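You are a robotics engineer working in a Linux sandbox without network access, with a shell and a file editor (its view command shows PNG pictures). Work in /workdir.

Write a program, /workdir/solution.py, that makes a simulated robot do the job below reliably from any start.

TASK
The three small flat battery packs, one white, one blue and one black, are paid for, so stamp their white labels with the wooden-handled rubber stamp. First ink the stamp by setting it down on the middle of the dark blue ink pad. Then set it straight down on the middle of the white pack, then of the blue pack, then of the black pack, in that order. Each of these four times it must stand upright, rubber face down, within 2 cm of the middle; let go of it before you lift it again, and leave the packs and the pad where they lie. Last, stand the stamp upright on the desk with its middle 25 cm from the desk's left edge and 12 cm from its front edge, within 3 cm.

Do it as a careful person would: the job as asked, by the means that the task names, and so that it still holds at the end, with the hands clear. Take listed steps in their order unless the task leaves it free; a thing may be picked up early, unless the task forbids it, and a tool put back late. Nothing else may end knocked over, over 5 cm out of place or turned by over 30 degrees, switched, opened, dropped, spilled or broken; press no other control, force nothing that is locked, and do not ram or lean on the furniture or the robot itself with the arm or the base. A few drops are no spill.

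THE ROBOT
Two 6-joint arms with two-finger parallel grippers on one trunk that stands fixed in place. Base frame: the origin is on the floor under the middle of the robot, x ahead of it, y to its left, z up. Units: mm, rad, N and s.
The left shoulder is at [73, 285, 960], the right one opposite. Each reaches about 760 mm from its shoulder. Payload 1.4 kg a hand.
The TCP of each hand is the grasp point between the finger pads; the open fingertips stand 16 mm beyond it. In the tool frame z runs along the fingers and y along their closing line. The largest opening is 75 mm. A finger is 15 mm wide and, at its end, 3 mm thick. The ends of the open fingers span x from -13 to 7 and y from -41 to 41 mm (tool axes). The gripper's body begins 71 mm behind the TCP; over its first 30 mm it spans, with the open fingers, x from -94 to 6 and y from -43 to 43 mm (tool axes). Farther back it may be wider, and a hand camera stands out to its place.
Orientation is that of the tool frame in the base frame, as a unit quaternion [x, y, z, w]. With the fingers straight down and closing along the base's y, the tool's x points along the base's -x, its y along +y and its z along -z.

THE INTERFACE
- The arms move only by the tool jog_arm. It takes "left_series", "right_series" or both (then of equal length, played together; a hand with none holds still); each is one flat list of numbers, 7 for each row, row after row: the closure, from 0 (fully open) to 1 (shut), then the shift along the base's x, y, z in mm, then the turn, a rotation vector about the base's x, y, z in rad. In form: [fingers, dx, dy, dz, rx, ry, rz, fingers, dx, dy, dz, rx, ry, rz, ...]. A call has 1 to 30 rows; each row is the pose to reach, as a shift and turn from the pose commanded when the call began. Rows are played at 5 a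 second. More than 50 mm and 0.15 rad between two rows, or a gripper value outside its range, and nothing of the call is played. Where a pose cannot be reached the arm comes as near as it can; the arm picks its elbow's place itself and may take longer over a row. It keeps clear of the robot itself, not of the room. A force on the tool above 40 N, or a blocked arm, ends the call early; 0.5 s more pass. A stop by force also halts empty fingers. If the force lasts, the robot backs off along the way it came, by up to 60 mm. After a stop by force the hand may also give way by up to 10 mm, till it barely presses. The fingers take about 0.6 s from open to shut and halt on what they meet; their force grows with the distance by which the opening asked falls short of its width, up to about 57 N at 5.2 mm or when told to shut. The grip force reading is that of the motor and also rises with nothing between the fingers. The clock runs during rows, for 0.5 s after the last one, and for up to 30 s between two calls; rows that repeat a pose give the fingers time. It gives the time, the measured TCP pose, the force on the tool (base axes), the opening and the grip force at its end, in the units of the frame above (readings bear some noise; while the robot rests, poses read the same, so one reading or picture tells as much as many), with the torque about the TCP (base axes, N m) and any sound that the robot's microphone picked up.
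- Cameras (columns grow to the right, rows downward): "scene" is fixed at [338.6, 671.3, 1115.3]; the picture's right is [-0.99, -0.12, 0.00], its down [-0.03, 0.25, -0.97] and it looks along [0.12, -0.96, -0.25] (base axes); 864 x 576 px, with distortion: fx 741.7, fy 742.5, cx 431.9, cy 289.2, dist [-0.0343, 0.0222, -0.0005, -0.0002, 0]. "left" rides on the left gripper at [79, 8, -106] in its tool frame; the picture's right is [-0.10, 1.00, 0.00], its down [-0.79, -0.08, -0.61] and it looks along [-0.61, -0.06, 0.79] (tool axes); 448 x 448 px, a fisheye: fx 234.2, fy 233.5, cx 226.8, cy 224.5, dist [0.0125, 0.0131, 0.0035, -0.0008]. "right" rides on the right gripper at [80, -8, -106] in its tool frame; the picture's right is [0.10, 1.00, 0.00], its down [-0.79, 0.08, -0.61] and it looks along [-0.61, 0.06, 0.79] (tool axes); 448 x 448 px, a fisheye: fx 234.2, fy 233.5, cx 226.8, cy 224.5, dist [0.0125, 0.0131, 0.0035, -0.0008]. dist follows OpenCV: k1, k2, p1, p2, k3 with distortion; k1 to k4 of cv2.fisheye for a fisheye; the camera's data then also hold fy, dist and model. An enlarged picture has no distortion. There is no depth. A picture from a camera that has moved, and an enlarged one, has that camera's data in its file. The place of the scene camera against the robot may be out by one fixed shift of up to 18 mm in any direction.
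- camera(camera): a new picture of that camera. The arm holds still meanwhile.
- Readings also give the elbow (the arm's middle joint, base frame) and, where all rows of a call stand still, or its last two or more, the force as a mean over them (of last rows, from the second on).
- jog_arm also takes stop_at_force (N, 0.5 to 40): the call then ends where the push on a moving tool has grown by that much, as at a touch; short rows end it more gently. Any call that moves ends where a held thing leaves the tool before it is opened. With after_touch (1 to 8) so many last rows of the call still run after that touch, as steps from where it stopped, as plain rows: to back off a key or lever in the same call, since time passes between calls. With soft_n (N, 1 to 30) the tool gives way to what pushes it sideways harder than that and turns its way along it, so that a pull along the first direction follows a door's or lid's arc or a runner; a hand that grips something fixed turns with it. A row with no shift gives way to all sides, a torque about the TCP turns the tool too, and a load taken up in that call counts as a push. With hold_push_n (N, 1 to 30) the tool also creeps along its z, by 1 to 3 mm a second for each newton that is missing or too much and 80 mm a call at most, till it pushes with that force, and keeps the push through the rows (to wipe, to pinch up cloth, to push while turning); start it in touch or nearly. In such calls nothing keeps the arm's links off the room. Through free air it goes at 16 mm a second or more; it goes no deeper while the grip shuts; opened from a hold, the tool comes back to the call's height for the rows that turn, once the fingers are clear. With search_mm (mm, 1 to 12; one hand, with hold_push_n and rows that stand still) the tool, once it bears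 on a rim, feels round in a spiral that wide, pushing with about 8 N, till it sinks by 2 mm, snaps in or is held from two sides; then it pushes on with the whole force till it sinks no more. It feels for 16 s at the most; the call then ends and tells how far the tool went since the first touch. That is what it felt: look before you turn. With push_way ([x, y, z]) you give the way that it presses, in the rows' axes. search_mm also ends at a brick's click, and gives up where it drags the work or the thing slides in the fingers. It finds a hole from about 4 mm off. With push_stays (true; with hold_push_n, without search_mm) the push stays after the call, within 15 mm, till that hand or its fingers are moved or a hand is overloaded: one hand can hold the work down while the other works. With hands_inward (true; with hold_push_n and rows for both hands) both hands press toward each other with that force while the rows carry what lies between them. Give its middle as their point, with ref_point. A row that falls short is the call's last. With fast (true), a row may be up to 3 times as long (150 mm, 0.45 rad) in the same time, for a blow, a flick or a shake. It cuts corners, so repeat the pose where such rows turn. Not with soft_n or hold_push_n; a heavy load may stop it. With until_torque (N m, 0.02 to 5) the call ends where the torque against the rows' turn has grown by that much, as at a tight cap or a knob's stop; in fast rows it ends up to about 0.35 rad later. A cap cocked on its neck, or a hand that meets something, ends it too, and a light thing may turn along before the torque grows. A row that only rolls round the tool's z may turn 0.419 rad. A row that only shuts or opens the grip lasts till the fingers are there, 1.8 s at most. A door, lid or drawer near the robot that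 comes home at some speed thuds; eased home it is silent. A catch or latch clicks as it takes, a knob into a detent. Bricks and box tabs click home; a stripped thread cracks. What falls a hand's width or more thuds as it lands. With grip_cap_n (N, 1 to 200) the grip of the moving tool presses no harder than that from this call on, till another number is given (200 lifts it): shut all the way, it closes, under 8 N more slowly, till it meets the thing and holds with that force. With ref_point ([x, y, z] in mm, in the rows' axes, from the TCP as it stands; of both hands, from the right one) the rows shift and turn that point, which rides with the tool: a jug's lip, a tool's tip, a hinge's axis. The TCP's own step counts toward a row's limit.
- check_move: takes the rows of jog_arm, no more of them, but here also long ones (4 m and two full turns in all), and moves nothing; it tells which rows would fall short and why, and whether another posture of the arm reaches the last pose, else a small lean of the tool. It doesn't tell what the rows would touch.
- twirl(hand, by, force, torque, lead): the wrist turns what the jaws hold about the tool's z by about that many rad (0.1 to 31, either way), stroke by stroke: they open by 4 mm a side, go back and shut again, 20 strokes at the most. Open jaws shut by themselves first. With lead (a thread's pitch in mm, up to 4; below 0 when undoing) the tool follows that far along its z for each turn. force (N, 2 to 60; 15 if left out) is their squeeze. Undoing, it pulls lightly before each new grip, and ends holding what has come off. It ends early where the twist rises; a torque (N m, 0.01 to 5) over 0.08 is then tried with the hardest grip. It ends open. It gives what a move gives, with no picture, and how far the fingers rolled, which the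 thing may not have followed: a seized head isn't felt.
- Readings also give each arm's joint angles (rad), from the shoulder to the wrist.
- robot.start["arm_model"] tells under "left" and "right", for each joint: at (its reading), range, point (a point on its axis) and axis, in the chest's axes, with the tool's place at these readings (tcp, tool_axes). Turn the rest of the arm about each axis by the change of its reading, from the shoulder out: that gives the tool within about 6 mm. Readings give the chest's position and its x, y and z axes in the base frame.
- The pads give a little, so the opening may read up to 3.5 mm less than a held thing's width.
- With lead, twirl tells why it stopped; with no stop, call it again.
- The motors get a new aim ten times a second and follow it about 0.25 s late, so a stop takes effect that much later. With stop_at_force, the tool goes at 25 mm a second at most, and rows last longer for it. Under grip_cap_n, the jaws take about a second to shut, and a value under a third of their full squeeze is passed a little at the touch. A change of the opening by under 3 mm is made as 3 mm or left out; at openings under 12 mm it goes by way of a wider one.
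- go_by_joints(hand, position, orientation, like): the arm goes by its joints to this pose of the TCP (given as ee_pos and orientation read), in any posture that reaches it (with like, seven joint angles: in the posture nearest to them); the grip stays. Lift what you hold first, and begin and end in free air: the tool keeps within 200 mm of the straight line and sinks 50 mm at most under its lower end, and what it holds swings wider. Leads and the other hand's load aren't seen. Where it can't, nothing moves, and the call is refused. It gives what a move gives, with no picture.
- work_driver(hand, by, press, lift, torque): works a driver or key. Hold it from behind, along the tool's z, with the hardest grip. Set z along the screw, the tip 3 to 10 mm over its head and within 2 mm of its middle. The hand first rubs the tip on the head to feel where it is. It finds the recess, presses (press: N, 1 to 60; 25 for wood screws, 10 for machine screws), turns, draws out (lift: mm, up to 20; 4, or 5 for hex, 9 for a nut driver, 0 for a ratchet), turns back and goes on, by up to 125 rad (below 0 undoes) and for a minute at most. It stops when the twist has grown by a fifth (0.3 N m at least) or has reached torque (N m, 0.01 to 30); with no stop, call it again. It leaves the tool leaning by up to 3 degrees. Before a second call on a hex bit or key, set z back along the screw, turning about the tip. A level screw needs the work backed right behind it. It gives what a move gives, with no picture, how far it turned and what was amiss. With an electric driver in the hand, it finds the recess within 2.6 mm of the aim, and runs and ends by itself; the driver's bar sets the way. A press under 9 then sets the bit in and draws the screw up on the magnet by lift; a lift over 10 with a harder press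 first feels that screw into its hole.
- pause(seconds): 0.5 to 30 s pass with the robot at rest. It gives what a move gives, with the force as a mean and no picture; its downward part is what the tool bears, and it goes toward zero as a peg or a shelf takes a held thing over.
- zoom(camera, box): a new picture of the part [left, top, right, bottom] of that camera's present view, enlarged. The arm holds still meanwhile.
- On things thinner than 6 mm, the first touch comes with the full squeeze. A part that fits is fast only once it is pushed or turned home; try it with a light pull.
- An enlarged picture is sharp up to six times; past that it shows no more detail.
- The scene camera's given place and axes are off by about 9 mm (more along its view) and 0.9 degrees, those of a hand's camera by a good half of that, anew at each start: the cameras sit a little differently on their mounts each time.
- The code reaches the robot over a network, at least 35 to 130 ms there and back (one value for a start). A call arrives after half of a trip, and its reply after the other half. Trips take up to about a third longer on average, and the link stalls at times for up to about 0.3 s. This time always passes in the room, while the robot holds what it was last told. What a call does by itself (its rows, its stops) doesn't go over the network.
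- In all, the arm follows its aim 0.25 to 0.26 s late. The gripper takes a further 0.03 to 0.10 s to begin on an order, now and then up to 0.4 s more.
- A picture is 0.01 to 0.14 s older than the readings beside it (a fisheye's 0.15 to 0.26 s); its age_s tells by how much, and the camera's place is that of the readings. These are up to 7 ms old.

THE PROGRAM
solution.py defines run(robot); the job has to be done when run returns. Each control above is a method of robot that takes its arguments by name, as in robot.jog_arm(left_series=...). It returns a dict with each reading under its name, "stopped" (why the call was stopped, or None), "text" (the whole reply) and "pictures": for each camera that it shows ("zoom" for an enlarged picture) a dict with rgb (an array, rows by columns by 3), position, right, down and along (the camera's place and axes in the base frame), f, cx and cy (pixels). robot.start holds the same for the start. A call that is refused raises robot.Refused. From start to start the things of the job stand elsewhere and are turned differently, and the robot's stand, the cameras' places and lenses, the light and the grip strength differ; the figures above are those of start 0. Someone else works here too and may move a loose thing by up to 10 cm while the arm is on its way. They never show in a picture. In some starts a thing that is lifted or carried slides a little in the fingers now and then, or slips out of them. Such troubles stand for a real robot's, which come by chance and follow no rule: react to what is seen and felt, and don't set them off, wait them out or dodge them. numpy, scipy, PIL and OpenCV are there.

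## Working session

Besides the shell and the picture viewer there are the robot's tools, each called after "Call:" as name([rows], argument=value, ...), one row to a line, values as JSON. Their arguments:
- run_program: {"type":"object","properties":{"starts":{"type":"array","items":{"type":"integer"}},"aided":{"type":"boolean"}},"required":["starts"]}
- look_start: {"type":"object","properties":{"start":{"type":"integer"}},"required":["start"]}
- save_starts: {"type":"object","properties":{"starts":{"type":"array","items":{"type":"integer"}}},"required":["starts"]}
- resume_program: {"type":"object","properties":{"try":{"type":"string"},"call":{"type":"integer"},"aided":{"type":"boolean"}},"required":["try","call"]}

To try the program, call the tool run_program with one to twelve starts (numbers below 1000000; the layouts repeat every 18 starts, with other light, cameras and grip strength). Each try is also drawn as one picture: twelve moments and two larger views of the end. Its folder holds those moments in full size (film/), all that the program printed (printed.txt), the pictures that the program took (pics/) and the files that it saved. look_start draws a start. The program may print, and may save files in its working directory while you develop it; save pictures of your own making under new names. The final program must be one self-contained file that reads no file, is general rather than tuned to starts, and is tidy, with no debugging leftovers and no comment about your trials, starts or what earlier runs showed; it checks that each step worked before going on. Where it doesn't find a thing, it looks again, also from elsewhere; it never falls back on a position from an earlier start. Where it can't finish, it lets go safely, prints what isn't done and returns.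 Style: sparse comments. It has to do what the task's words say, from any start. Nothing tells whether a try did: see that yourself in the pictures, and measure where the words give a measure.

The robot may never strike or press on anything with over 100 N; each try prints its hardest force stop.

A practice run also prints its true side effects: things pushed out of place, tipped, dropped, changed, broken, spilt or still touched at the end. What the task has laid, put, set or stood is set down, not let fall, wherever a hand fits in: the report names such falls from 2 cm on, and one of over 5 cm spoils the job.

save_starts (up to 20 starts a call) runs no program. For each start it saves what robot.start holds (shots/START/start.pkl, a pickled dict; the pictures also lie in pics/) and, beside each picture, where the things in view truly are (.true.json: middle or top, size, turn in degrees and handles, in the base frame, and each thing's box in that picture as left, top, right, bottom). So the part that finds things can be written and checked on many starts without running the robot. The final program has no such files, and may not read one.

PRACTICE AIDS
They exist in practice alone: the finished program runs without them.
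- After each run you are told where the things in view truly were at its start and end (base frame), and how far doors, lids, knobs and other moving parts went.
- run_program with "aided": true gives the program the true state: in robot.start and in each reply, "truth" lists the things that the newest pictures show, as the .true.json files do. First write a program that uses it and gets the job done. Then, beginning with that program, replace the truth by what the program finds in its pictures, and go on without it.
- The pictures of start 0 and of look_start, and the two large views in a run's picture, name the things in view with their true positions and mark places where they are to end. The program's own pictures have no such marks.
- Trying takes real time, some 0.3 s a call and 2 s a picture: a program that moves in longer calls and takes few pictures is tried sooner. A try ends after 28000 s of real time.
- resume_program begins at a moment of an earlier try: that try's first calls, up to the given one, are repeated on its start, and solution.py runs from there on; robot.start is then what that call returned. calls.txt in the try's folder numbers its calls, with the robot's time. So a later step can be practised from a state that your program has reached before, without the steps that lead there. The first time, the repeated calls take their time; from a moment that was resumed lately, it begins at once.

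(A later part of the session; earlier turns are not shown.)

```bash
cd /workdir/dev; cat part_job.py
```

```text
TARGETS = ("ink pad", "white pack", "blue pack", "black pack")
PLACE_FROM_CORNER = np.array([120.0, -250.0, 0.0])
LOOKOUTS = (("right", (430, -165, 1000)), ("left", (400, 130, 1000)), ("right", (440, -340, 1010)),
            ("right", (410, -20, 1000)), ("left", (400, 0, 1000)), ("right", (340, -200, 960)))
SIDEWAYS = Rotation.from_euler("ZYZ", [np.pi / 2, np.pi, 0]).as_matrix()
CARRY_HEIGHT = 36.0
SURE = 0.3


def reach_of(lean):
    return np.interp(np.degrees(lean), [45, 60], [655, 708])


class Job:
    def __init__(self, robot):
        self.arms = {side: Arm(robot, side) for side in ("left", "right")}
        self.arm, self.lean = self.arms["left"], 0.0
        self.poses, self.corner = {}, None
        self.grip = None  # the stamp's pose in the tool frame
        self.floor = DESK_Z  # the desk's height as the holding arm reads it
        self.support = 0.0  # the height of what the stamp stands on

    def use(self, arm):
        for other in self.arms.values():
            if other is not arm:
                other.park()
        self.arm = arm

    def workspace(self, p):
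        reach = np.min([norm(p[..., :2] - arm.base, axis=-1) for arm in self.arms.values()], 0)
        return (p[..., 0] > self.corner[0] - 15) & (p[..., 1] < self.corner[1] + 15) & (reach < 770)

    def confirm(self, view, name, guess, cover):
        shape = SHAPES[name]
        close = self.arm.zoom(view, shape.middle(guess), shape.radius + 35)
        pose, likeness = fit(close, shape, guess, (ROUGH, *FINE), cover)
        note('confirm', name, guess, pose, likeness, fit.patch.terms(shape, pose), cover)
        if likeness < SURE:
            return None
        if name == "white pack":
            if any(fit(close, SHAPES[rival], pose, (ROUGH, FINE[0]), cover)[1] > likeness for rival in TARGETS[2:]):
                return None
        return pose

    def find(self, view, name, cover):
        """Looks for a thing where it was last seen, then round that place or all over the desk."""
        shape, known = SHAPES[name], self.poses.get(name)
        pose = known and self.confirm(view, name, known, cover)
        if not pose:
            centre, reach = (known[0], 170) if known else (self.corner + [170, -520, 0], 520)
            guesses = [orient(view, shape, p, cover) for p in spots(view, shape, centre, reach, self.workspace)[:8]]
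            for guess, likeness in sorted(guesses, key=lambda guess: -guess[1])[:3]:
                pose = pose or likeness > -0.3 and self.confirm(view, name, guess, cover)
        if pose:
            self.poses[name] = pose[0], turn(UP * np.arctan2(pose[1][1, 0], pose[1][0, 0]))
        return pose

    def survey(self, *needed):
        for side, spot in LOOKOUTS:
            missing = [name for name in needed if name not in self.poses]
            if not missing:
                return
            self.lookout(self.arms[side], spot)
            view = self.arm.look()
            for name in missing:
                self.find(view, name, self.arm.cover())
        missing = [name for name in needed if name not in self.poses]
        if missing:
            raise Trouble(f"cannot find the {' or the '.join(missing)}")

    def lookout(self, arm, spot):
        self.use(arm)
        arm.rise()
        arm.go(spot, 0.35)
        if arm.mount is None:
            arm.calibrate()
            note('mount', arm.side, arm.mount)

    def find_corner(self):
        arm = self.arms["left"]
        arm.go([380, 300, 960], 0.0)
        for x, y in ((470, 330), (420, 420), (450, 220), (340, 330)):
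            arm.move((np.array([x, y, 950.0]), SIDEWAYS))
            plain, self.corner, _ = desk_corner(arm.look(), np.array([x - 70, y + 70, DESK_Z]), 160, 160)
            note('corner', plain, self.corner)
            if plain > 0.55:
                return
        raise Trouble("cannot find the desk's front left corner")

    def free_spot(self, near):
        """A spot on the desk's front strip, clear of the known things, that the present arm reaches."""
        grid = level_grid(self.corner + [120, -450, 0], 400, 10.0).reshape(-1, 3)
        grid = grid[(np.abs(grid[:, 0] - self.corner[0] - 120) < 65) & (norm(grid[:, :2] - self.arm.base, axis=1) < 620)]
        cost = norm(grid - near, axis=1)
        for name in set(self.poses) - {"stamp"}:
            cost += 20 * np.maximum(SHAPES[name].radius + 55 - norm(grid - self.poses[name][0], axis=1), 0)
        return grid[cost.argmin()]

    def choose_arm(self, goal):
        """Takes the arm that reaches both the stamp and the goal best, and says whether it does."""
        ends = np.array([self.poses["stamp"][0], goal])[:, :2]
        far = {arm: norm(ends - arm.base, axis=1).max() for arm in self.arms.values()}
        arm = self.arm if far[self.arm] < 620 else min(far, key=far.get)
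        reaches = far[arm] < reach_of(np.pi / 3) - 5
        if not reaches:
            arm = min(far, key=lambda arm: norm(ends[0] - arm.base))
        if arm.mount is None:
            self.lookout(arm, next(spot for side, spot in LOOKOUTS if side == arm.side))
        self.use(arm)
        self.lean = np.radians(np.interp(far[arm], [590, 670], [45, 60]))
        return reaches

    def see_stamp(self, view):
        pose = self.find(view, "stamp", ())
        if not pose:
            raise Trouble("the stamp does not stand where it should")
        return pose

    def take(self):
        arm = self.arm
        knob = self.poses["stamp"][0] + KNOB_HEIGHT * UP
        R = arm.facing(knob, self.lean)
        if norm(arm.p - knob) > 70:
            arm.rise()
            stops = [(70, 50), (45, 10)]
        else:
            stops = []
        for back, up in stops + [(0, 0)] * 4:
            if back:
                arm.move((knob - back * R[:, 2] + up * UP, R))
            else:
                arm.settle(knob - R @ [-4, 0, -2], R, 2.0)
            p, axes = self.see_stamp(arm.look())
            before, knob = knob, p + KNOB_HEIGHT * axes[:, 2]
            R = arm.facing(knob, self.lean)
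            miss = (knob - arm.p) @ arm.R - [-4, 0, -2]
            note('take', back, miss, knob - before)
            if norm(knob - before) > (25 if up < 50 else 60):
                raise Moved
            if norm(miss / [4, 2.5, 6]) < 1:
                break
        else:
            if norm(miss / [7, 5, 10]) > 1:
                raise Trouble("the fingers do not settle round the knob")
        arm.fingers(1.0)
        note('closed', arm.width)
        if not arm.holding():
            raise Trouble("the fingers missed the knob")
        self.grip = (p - arm.p) @ arm.R, arm.R.T @ axes
        self.floor = p[2] - self.support
        self.hover(p, step=12)

    def held(self):
        return self.arm.p + self.arm.R @ self.grip[0], self.arm.R @ self.grip[1]

    def hover(self, over, step=22):
        """Brings the foot of the held stamp to carrying height over a point."""
        arm = self.arm
        foot = np.r_[over[:2], self.floor + CARRY_HEIGHT]
        R = arm.facing(foot, self.lean)
        p = foot - R @ self.grip[0]
        if norm(p[:2] - arm.base) > reach_of(self.lean):
            raise Trouble("the place is out of this arm's reach")
        arm.move((p, R), step=step)
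        if not arm.holding():
            raise Trouble("the stamp slipped out")

    def see_held(self, view):
        arm = self.arm
        pose, likeness = fit(view, STAMP, self.held(), (ROUGH, *FINE))
        note('held', likeness, (pose[0] - arm.p) @ arm.R - self.grip[0], np.degrees(norm(pose[1][:, 2] - self.held()[1][:, 2])), arm.width)
        if likeness < SURE or not arm.holding():
            raise Trouble("the stamp is not in the fingers as it should be")
        self.grip = (pose[0] - arm.p) @ arm.R, arm.R.T @ pose[1]
        return pose

    def align(self, name):
        """Hovers over a target; gives the way from the stamp's foot to the middle of its top."""
        arm, detours = self.arm, [(-120, 0), (-60, 90), (-60, -90)]
        over = self.poses[name][0]
        for _ in range(8):
            self.hover(over)
            view = arm.look()
            stamp = self.see_held(view)
            target = self.find(view, name, [(STAMP, stamp)] + arm.cover())
            if target:
                over, level = target[0], turn(np.cross(unit(stamp[1][:, 2] + target[1][:, 2]), UP))
                way = level @ (target[0] + SHAPES[name].height * target[1][:, 2] - stamp[0])
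                note('way', way, target[0][2] - self.floor)
                if norm(way[:2]) < 14:
                    return way
                over = stamp[0] + way
            elif detours:
                out, aside = detours.pop(0)
                ahead = unit(arm.R[:, 2] * [1, 1, 0])
                over = self.poses[name][0] + out * ahead + aside * np.cross(UP, ahead)
            else:
                del self.poses[name]
                break
        raise Trouble(f"cannot get over the {name}")

    def set_down(self, way, force):
        arm = self.arm
        aim = arm.p + way
        R = arm.facing(aim, self.lean)
        aim -= 2.5 * unit(R[:, 2] * [1, 1, 0])
        arm.settle(aim + 7 * UP, R, 2.0, 8.0)
        note('low', arm.p - aim)
        arm.move((aim, R), step=4.0)
        note('touch', arm.p - aim)
        sag = arm.press(force)
        note('pressed', sag, arm.p - aim)
        self.poses["stamp"] = self.held()[0], self.poses["stamp"][1] if 0 else turn(UP * np.arctan2(*self.held()[1][1::-1, 0]))
        self.let_go()

    def let_go(self):
        arm = self.arm
        arm.fingers(0.0)
        arm.move((arm.p - 45 * arm.R[:, 2] + 10 * UP, arm.facing(arm.p, self.lean)), step=15)

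    def stand_on_desk(self, spot):
        self.hover(spot)
        foot = self.see_held(self.arm.look())[0]
        self.set_down(np.r_[spot[:2], self.floor] - foot, 3.0)
        self.support = 0.0

    def fetch(self, goal):
        """Picks the stamp up with an arm that can take it to the goal, handing it on if need be."""
        while not self.choose_arm(goal):
            self.take()
            self.stand_on_desk(self.free_spot(self.corner * [1, 0, 1]))
        self.take()

    def stamp_on(self, name):
        self.survey("stamp", name)
        self.fetch(self.poses[name][0])
        self.set_down(self.align(name), 5.0)
        self.support = SHAPES[name].height
        view = self.arm.look()
        stamp = self.see_stamp(view)
        miss = norm((stamp[0] - self.poses[name][0])[:2])
        note('after', name, stamp[0] - self.poses[name][0])
        if miss > 14:
            raise Trouble(f"the stamp stood {miss:.0f} mm off the middle")

    def measure_place(self):
        """The stamp's offset from its place, from one picture of it and of both desk edges."""
        arm = self.arms["left"]
        self.use(arm)
        arm.rise()
        arm.move((self.corner + [45, -70, 240], turn([0, -0.2, 0]) @ turn([-0.2, 0, 0]) @ SIDEWAYS))
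        view = arm.look()
        plain, corner, axes = desk_corner(view, self.corner, 70, 240)
        standing = self.poses["stamp"]
        foot = self.see_stamp(view)[0]
        self.poses["stamp"] = standing
        foot = view.at + (foot - view.at) * (DESK_Z - view.at[2]) / (foot[2] - view.at[2])
        note('measure', plain, corner, foot, (foot - corner) @ axes)
        if plain < 0.5:
            raise Trouble("cannot see the desk's edges")
        return (foot - corner) @ axes - PLACE_FROM_CORNER

    def put_away(self):
        self.survey("stamp")
        place = self.corner + PLACE_FROM_CORNER
        self.fetch(place)
        self.stand_on_desk(place)
        self.see_stamp(self.arm.look())
        for _ in range(3):
            miss = self.measure_place()
            if norm(miss) < 15:
                return
            self.fetch(place)
            self.stand_on_desk(self.held()[0] - miss)
            self.see_stamp(self.arm.look())
        raise Trouble("the stamp does not get to its place")

    def recover(self):
        """Sets a held stamp down on a free spot and draws the hand clear."""
        arm = self.arm
        if arm.holding():
            spot = self.free_spot(self.held()[0])
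            self.hover(spot)
            self.set_down(np.r_[spot[:2], self.floor] - self.held()[0], 3.0)
            self.support = 0.0
        elif arm.p[2] < TRANSIT_Z - 50:
            self.let_go()
        arm.rise()

    def insist(self, step, *args):
        for attempt in range(6):
            try:
                return step(*args)
            except Moved:
                note('moved')
                self.recover()
            except Trouble as trouble:
                print(f"Trying again: {trouble}")
                self.recover()
                self.poses.pop("stamp", None)
        raise Trouble("too many failed tries")


class Moved(Trouble):
    pass


def run(robot):
    job = Job(robot)
    steps = [(f"set the stamp on the {name}", job.stamp_on, name) for name in TARGETS]
    steps.append(("stand the stamp at its place", job.put_away))
    try:
        job.find_corner()
        job.arms["left"].park()
        job.survey(*SHAPES)
        while steps:
            job.insist(*steps[0][1:])
            print(f"Done: {steps.pop(0)[0]}")
    except Trouble as trouble:
        print(f"Gave up ({trouble}). Not done: {'; '.join(step[0] for step in steps)}")
    for arm in job.arms.values():
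        arm.park()
```

```bash
cd /workdir/dev; cat v2.py; echo ------; cat data.py; echo ------; cat t21.py; echo ------; cat t23.py; echo -----; cat t27.py; echo -----; cat t28.py; echo ----; cat tail2.py; ls ../runs | head -100; df -h /workdir /tmp
```

```text
exec(open('/workdir/dev/part_head.py').read()+open('/workdir/dev/part_vis.py').read())
from data import *
cv2.setNumThreads(1)
NAMES={'stamp':'rubber stamp','ink pad':'open ink pad','white pack':'white cell pack','blue pack':'blue cell pack','black pack':'black cell pack'}
TARGETS=['ink pad','white pack','blue pack','black pack']
def truth(e,n):
    t=e['T'][NAMES[n]]; c=np.array(t['centre']); 
    z=c[2]-39 if n=='stamp' else 760.
    return np.r_[c[:2],z], turn([0,0,np.radians(t['yaw'])])
def corner_of(e):
    d=e['T']['repair desk']['centre']; return np.array([d[0]-390,d[1]+800,760.])
def tool(e):
    h=e['hand']; return np.array(e['state'][h+'_ee_pos']),Rotation.from_quat(e['state'][h+'_orientation']).as_matrix()
PAL=np.array([[0,0,0],[255,160,0],[255,255,255],[0,80,255],[255,0,255],[0,0,0],[0,0,0],[0,0,0],[0,0,0]],np.uint8)
def overlay(patch,items,size=448):
    im=np.uint8(np.clip(np.nan_to_num(patch.rgb),0,255)); ev=np.uint8(np.clip(np.tensordot(np.maximum(patch.maps,0),PAL[:len(patch.maps)].astype(float),(0,0)),0,255))
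    im=cv2.resize(im,(size,size),interpolation=cv2.INTER_CUBIC); ev=cv2.resize(ev,(size,size),interpolation=cv2.INTER_NEAREST)
    for sh,pose in items:
        d=cv2.resize(patch.draw(sh,pose),(size,size),interpolation=cv2.INTER_NEAREST_EXACT); edge=(cv2.dilate(d,np.ones((2,2)))!=cv2.erode(d,np.ones((2,2))))
        im[edge]=(0,255,0); ev[edge]=(255,0,0)
    return im,ev
def pmap(f,n):
    from multiprocessing import Pool
    with Pool(2) as pl: return pl.map(f,range(n))
import json
def picfile(run,k):
    f=glob.glob(f'/workdir/runs/{run}/pics/{k:03d}_*.png')[0]; c=json.load(open(f[:-3]+'json')); c['rgb']=cv2.imread(f)[...,::-1].copy(); return c
------
import pickle,glob,numpy as np,cv2
from sheet import sheet
def load(pat='00[45]*'):
    out=[]
    for d in sorted(glob.glob('/workdir/runs/'+pat)):
        try: log=pickle.load(open(d+'/log.pkl','rb'))
        except FileNotFoundError: continue
        n=0
        for i,e in enumerate(log):
            if e['tag']=='pregrasp': n+=1
            for c,p in e['reply'].get('pictures',{}).items():
                out.append(dict(run=d.split('/')[-1],i=i,tag=e['tag'],cam=c,hand=e['hand'] or c,pic=p,T=e['T'],state=e['state'],leg=n-1))
    return out
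def show(es,out='/tmp/s.png',cols=4,scale=1,ims=None):
    o=[]
    for k,e in enumerate(es):
        im=(e['pic']['rgb'] if ims is None else ims[k])[...,::-1].copy()
        if e['hand']!='scene': im=cv2.rotate(im,cv2.ROTATE_180)
        im=cv2.resize(im,(448,448)) if im.shape[0]!=im.shape[1] else im
        cv2.putText(im,f"{e['run'][2:]} {e['i']} {e['tag']}",(5,20),0,0.7*im.shape[0]/448,(0,255,255),2); o.append(im)
    sheet(o,out,cols,scale)
------
from v2 import *
import time,pickle
D=load('0[01][450]*'); IDX={(e['run'],e['i']):e for e in D}
ES=[e for e in D if e['tag'] in('hover_zoom','after_zoom','low') and e['leg']<4]
def one(k):
    e=ES[k]; n=TARGETS[e['leg']]; z='zoom' in e['tag']
    v=View(e['pic']); s0=truth(e,'stamp'); t0=truth(e,n); f=View(IDX[e['run'],e['i']-1]['pic']) if z else v
    s,ls=fit(f,STAMP,s0,[ROUGH,*FINE]); ts=fit.patch.terms(STAMP,s)
    out=dict(s=s,ts=ts,s0=s0,t0=t0)
    for m in ([n] if n=='ink pad' else TARGETS[1:]):
        t,l=fit(v,SHAPES[m],(t0[0]+s[0]-s0[0],t0[1]),[ROUGH,*FINE],[(STAMP,s)])
        out[m]=t,fit.patch.terms(SHAPES[m],t)
    return out
if __name__=='__main__':
    pickle.dump(pmap(one,len(ES)),open('/tmp/o21.pkl','wb'))
------
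from t21 import *
O=pickle.load(open('/tmp/o21.pkl','rb'))
G={(e['run'],e['leg'],e['tag']):(e,o) for e,o in zip(ES,O)}
for leg,n in enumerate(TARGETS):
    rows=[];r2=[];r3=[]
    for (run,l,tag),(e,o) in G.items():
        if l!=leg or tag!='hover_zoom': continue
        v=View(e['pic']); rad=unit((o['s'][0]-v.at)*[1,1,0]); A=np.column_stack([rad,np.cross(UP,rad),UP]); h=SHAPES[n].height
        s,t=o['s'],o[n][0]; d=t[0]+t[1][:,2]*h-s[0]; true=o['t0'][0]+UP*h-o['s0'][0]
        fix=turn(np.cross(unit(s[1][:,2]+t[1][:,2]),UP))
        rows.append(np.r_[(d-true)@A,(fix@d-true)@A])
        for tg,r in (('low',r2),('after_zoom',r3)):
            e2,o2=G[run,l,tg]; r.append(((o2['s'][0]-o2['s0'][0])-(t[0]-o['t0'][0]))@A)
    for nm,r in (('hover',rows),('low stamp vs hover target',r2),('after',r3)):
        r=np.array(r); print(n,nm,'mean',np.round(r.mean(0),1),'std',np.round(r.std(0),1),'max',np.round(np.abs(r).max(0),1))
-----
from v2 import *
def cands():
    out=[]
    for d in sorted(glob.glob('/workdir/runs/01[45]_*')):
        log=pickle.load(open(d+'/log.pkl','rb')); T=log[-1]['T']; vi=0
        for i,e in enumerate(log):
            if e['tag']=='plain_run': full=e; vi+=1
            if e['tag']=='note' and e['note'][0]=='cand':
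                z=log[i-1]; _,name,p,mount=e['note']; c=dict(run=d.split('/')[-1],vi=vi,name=name,p=p,T=T,state=z['state'],hand=z['hand'],pic=z['reply']['pictures']['zoom'],full=full['reply']['pictures'][z['hand']],mount=mount,i=i,tag=name)
                ds={n:norm((truth(c,n)[0]-p)[:2]) for n in SHAPES if SHAPES[n].cue==SHAPES[name].cue}; n=min(ds,key=ds.get); c['who']=n if ds[n]<55 else '-'
                out.append(c)
    return out
C=cands()
def feats(P,shape,pose):
    image=P.draw(shape,pose); f={}
    mean=lambda x,m: float(x[m&P.seen].sum()/max((m&P.seen).sum(),m.sum()/2,1))
    f['body']=mean(P.maps[shape.colours[0]],image==shape.colours[0]) if shape is not STAMP else 0
    f['cue']=mean(P.maps[shape.cue],image==shape.cue)
    f['all']=mean(np.take_along_axis(P.maps,image[None],0)[0],(image>0)&(image<PAPER))
    halo=(cv2.dilate(image,disk(7*P.scale))>0)&(cv2.dilate(image,disk(2*P.scale))==0)
    f['halo']=mean(np.maximum(P.maps[[WOOD,WHITE,BLUE,BLACK,GREY]].max(0),0),halo)
    f['hseen']=float(P.seen[halo].mean()) if halo.any() else 0
    lab=(cv2.erode(np.uint8(image==shape.cue),disk(1.5*P.scale))>0)&P.seen; g=np.nan_to_num(P.rgb.mean(2))
    top=cv2.morphologyEx(g,cv2.MORPH_CLOSE,disk(1.5*P.scale))
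    f['text']=float((1-g/np.maximum(top,1))[lab].mean()) if lab.any() else 0
    f['seen']=float(P.seen[image>0].mean()) if image.any() else 0
    return f
MODELS={'white':pack(PALE),'blue':pack(BLUE),'black':pack(BLACK),'grey':pack(GREY)}
W=[c for c in C if c['name']=='white pack']
def one(k):
    c=W[k]; tp=tool(c); v=View(c['pic'],-tp[1]@c['mount']); cover=[(finger_pair(75),tp)]; out={}
    for m,sh in MODELS.items():
        g,_=orient(v,sh,c['p'],cover); pose,l=fit(v,sh,g,FINE[:1],cover); out[m]=dict(feats(fit.patch,sh,pose),z=pose[0][2]-760,dist=norm(pose[0]-v.at),d=norm((pose[0]-c['p'])[:2]))
    return out
if __name__=='__main__':
    print(len(C),len(W))
    for n in SHAPES:
        for vi in (1,2):
            r=[]
            for run in sorted({c['run'] for c in C}):
                L=[c['who'] for c in C if c['run']==run and c['vi']==vi and SHAPES[c['name']].cue==SHAPES[n].cue]; r.append(str(L.index(n)) if n in L else '-')
            print(n,vi,''.join(r))
    pickle.dump(pmap(one,len(W)),open('/tmp/o27.pkl','wb'))
-----
from t27 import *
O=pickle.load(open('/tmp/o27.pkl','rb'))
def stat(ts,ks=('body','cue','all','halo','hseen','text','z')):
    return ' '.join(f"{k}:"+'/'.join((f'{x:.2f}' if k!='z' else f'{x:.0f}') for x in np.percentile([t[k] for t in ts],[0,8,50,92,100])) for k in ks)
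for who in ('white pack','blue pack','black pack','-'):
    S=[o for c,o in zip(W,O) if c['who']==who and (who=='-' or c['hand']=='right')]; print(who,len(S))
    for m in MODELS: print('  ',m[:5],stat([o[m] for o in S]))
----

def plain_run(robot):
    job = Job(robot); d = robot.T['repair desk']['centre']; job.corner = np.array([d[0]-390, d[1]+800, 760.])
    for arm in job.arms.values(): arm.rise()
    k = int(robot.start['left_ee_pos'][0]*10) % 3
    for side, spot in (LOOKOUTS[0], LOOKOUTS[[1, 2, 3][k]]):
        job.lookout(job.arms[side], spot); view = job.arm.look()
        for name, count in (('stamp', 2), ('ink pad', 2), ('white pack', 9)):
            shape = SHAPES[name]
            for p in spots(view, shape, job.corner+[170, -520, 0], 520, job.workspace)[:count]:
                job.arm.zoom(view, p+UP*shape.height/2, shape.radius+40); note('cand', name, p, job.arm.mount)
002_start0
003_start15
004_start1
004_start15
004_start16
005_start0
005_start10
005_start11
005_start12
005_start2
005_start3
005_start4
005_start5
005_start6
005_start7
005_start8
005_start9
006_start13
007_start13
007_start14
007_start17
008_start13
008_start14
009_start13
009_start14
010_start200
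010_start201
010_start202
010_start203
010_start204
010_start205
010_start206
010_start207
011_start300
011_start301
012_start300
012_start301
013_start1000
013_start1001
013_start1002
013_start1003
013_start1004
013_start1005
013_start1006
013_start1007
013_start1008
013_start1009
013_start1010
013_start1011
014_start1009
014_start1010
014_start2000
014_start2001
014_start2002
014_start2003
014_start2004
014_start2005
014_start2006
014_start2007
014_start2008
014_start2009
015_start2010
015_start2011
015_start2012
015_start2013
015_start2014
015_start2015
015_start2016
015_start2017
015_start2018
015_start2019
015_start2020
015_start2021
Filesystem      Size  Used Avail Use% Mounted on
/dev/vda        252G  5.4G   76G   7% /
/dev/vda        252G  5.4G   76G   7% /
```

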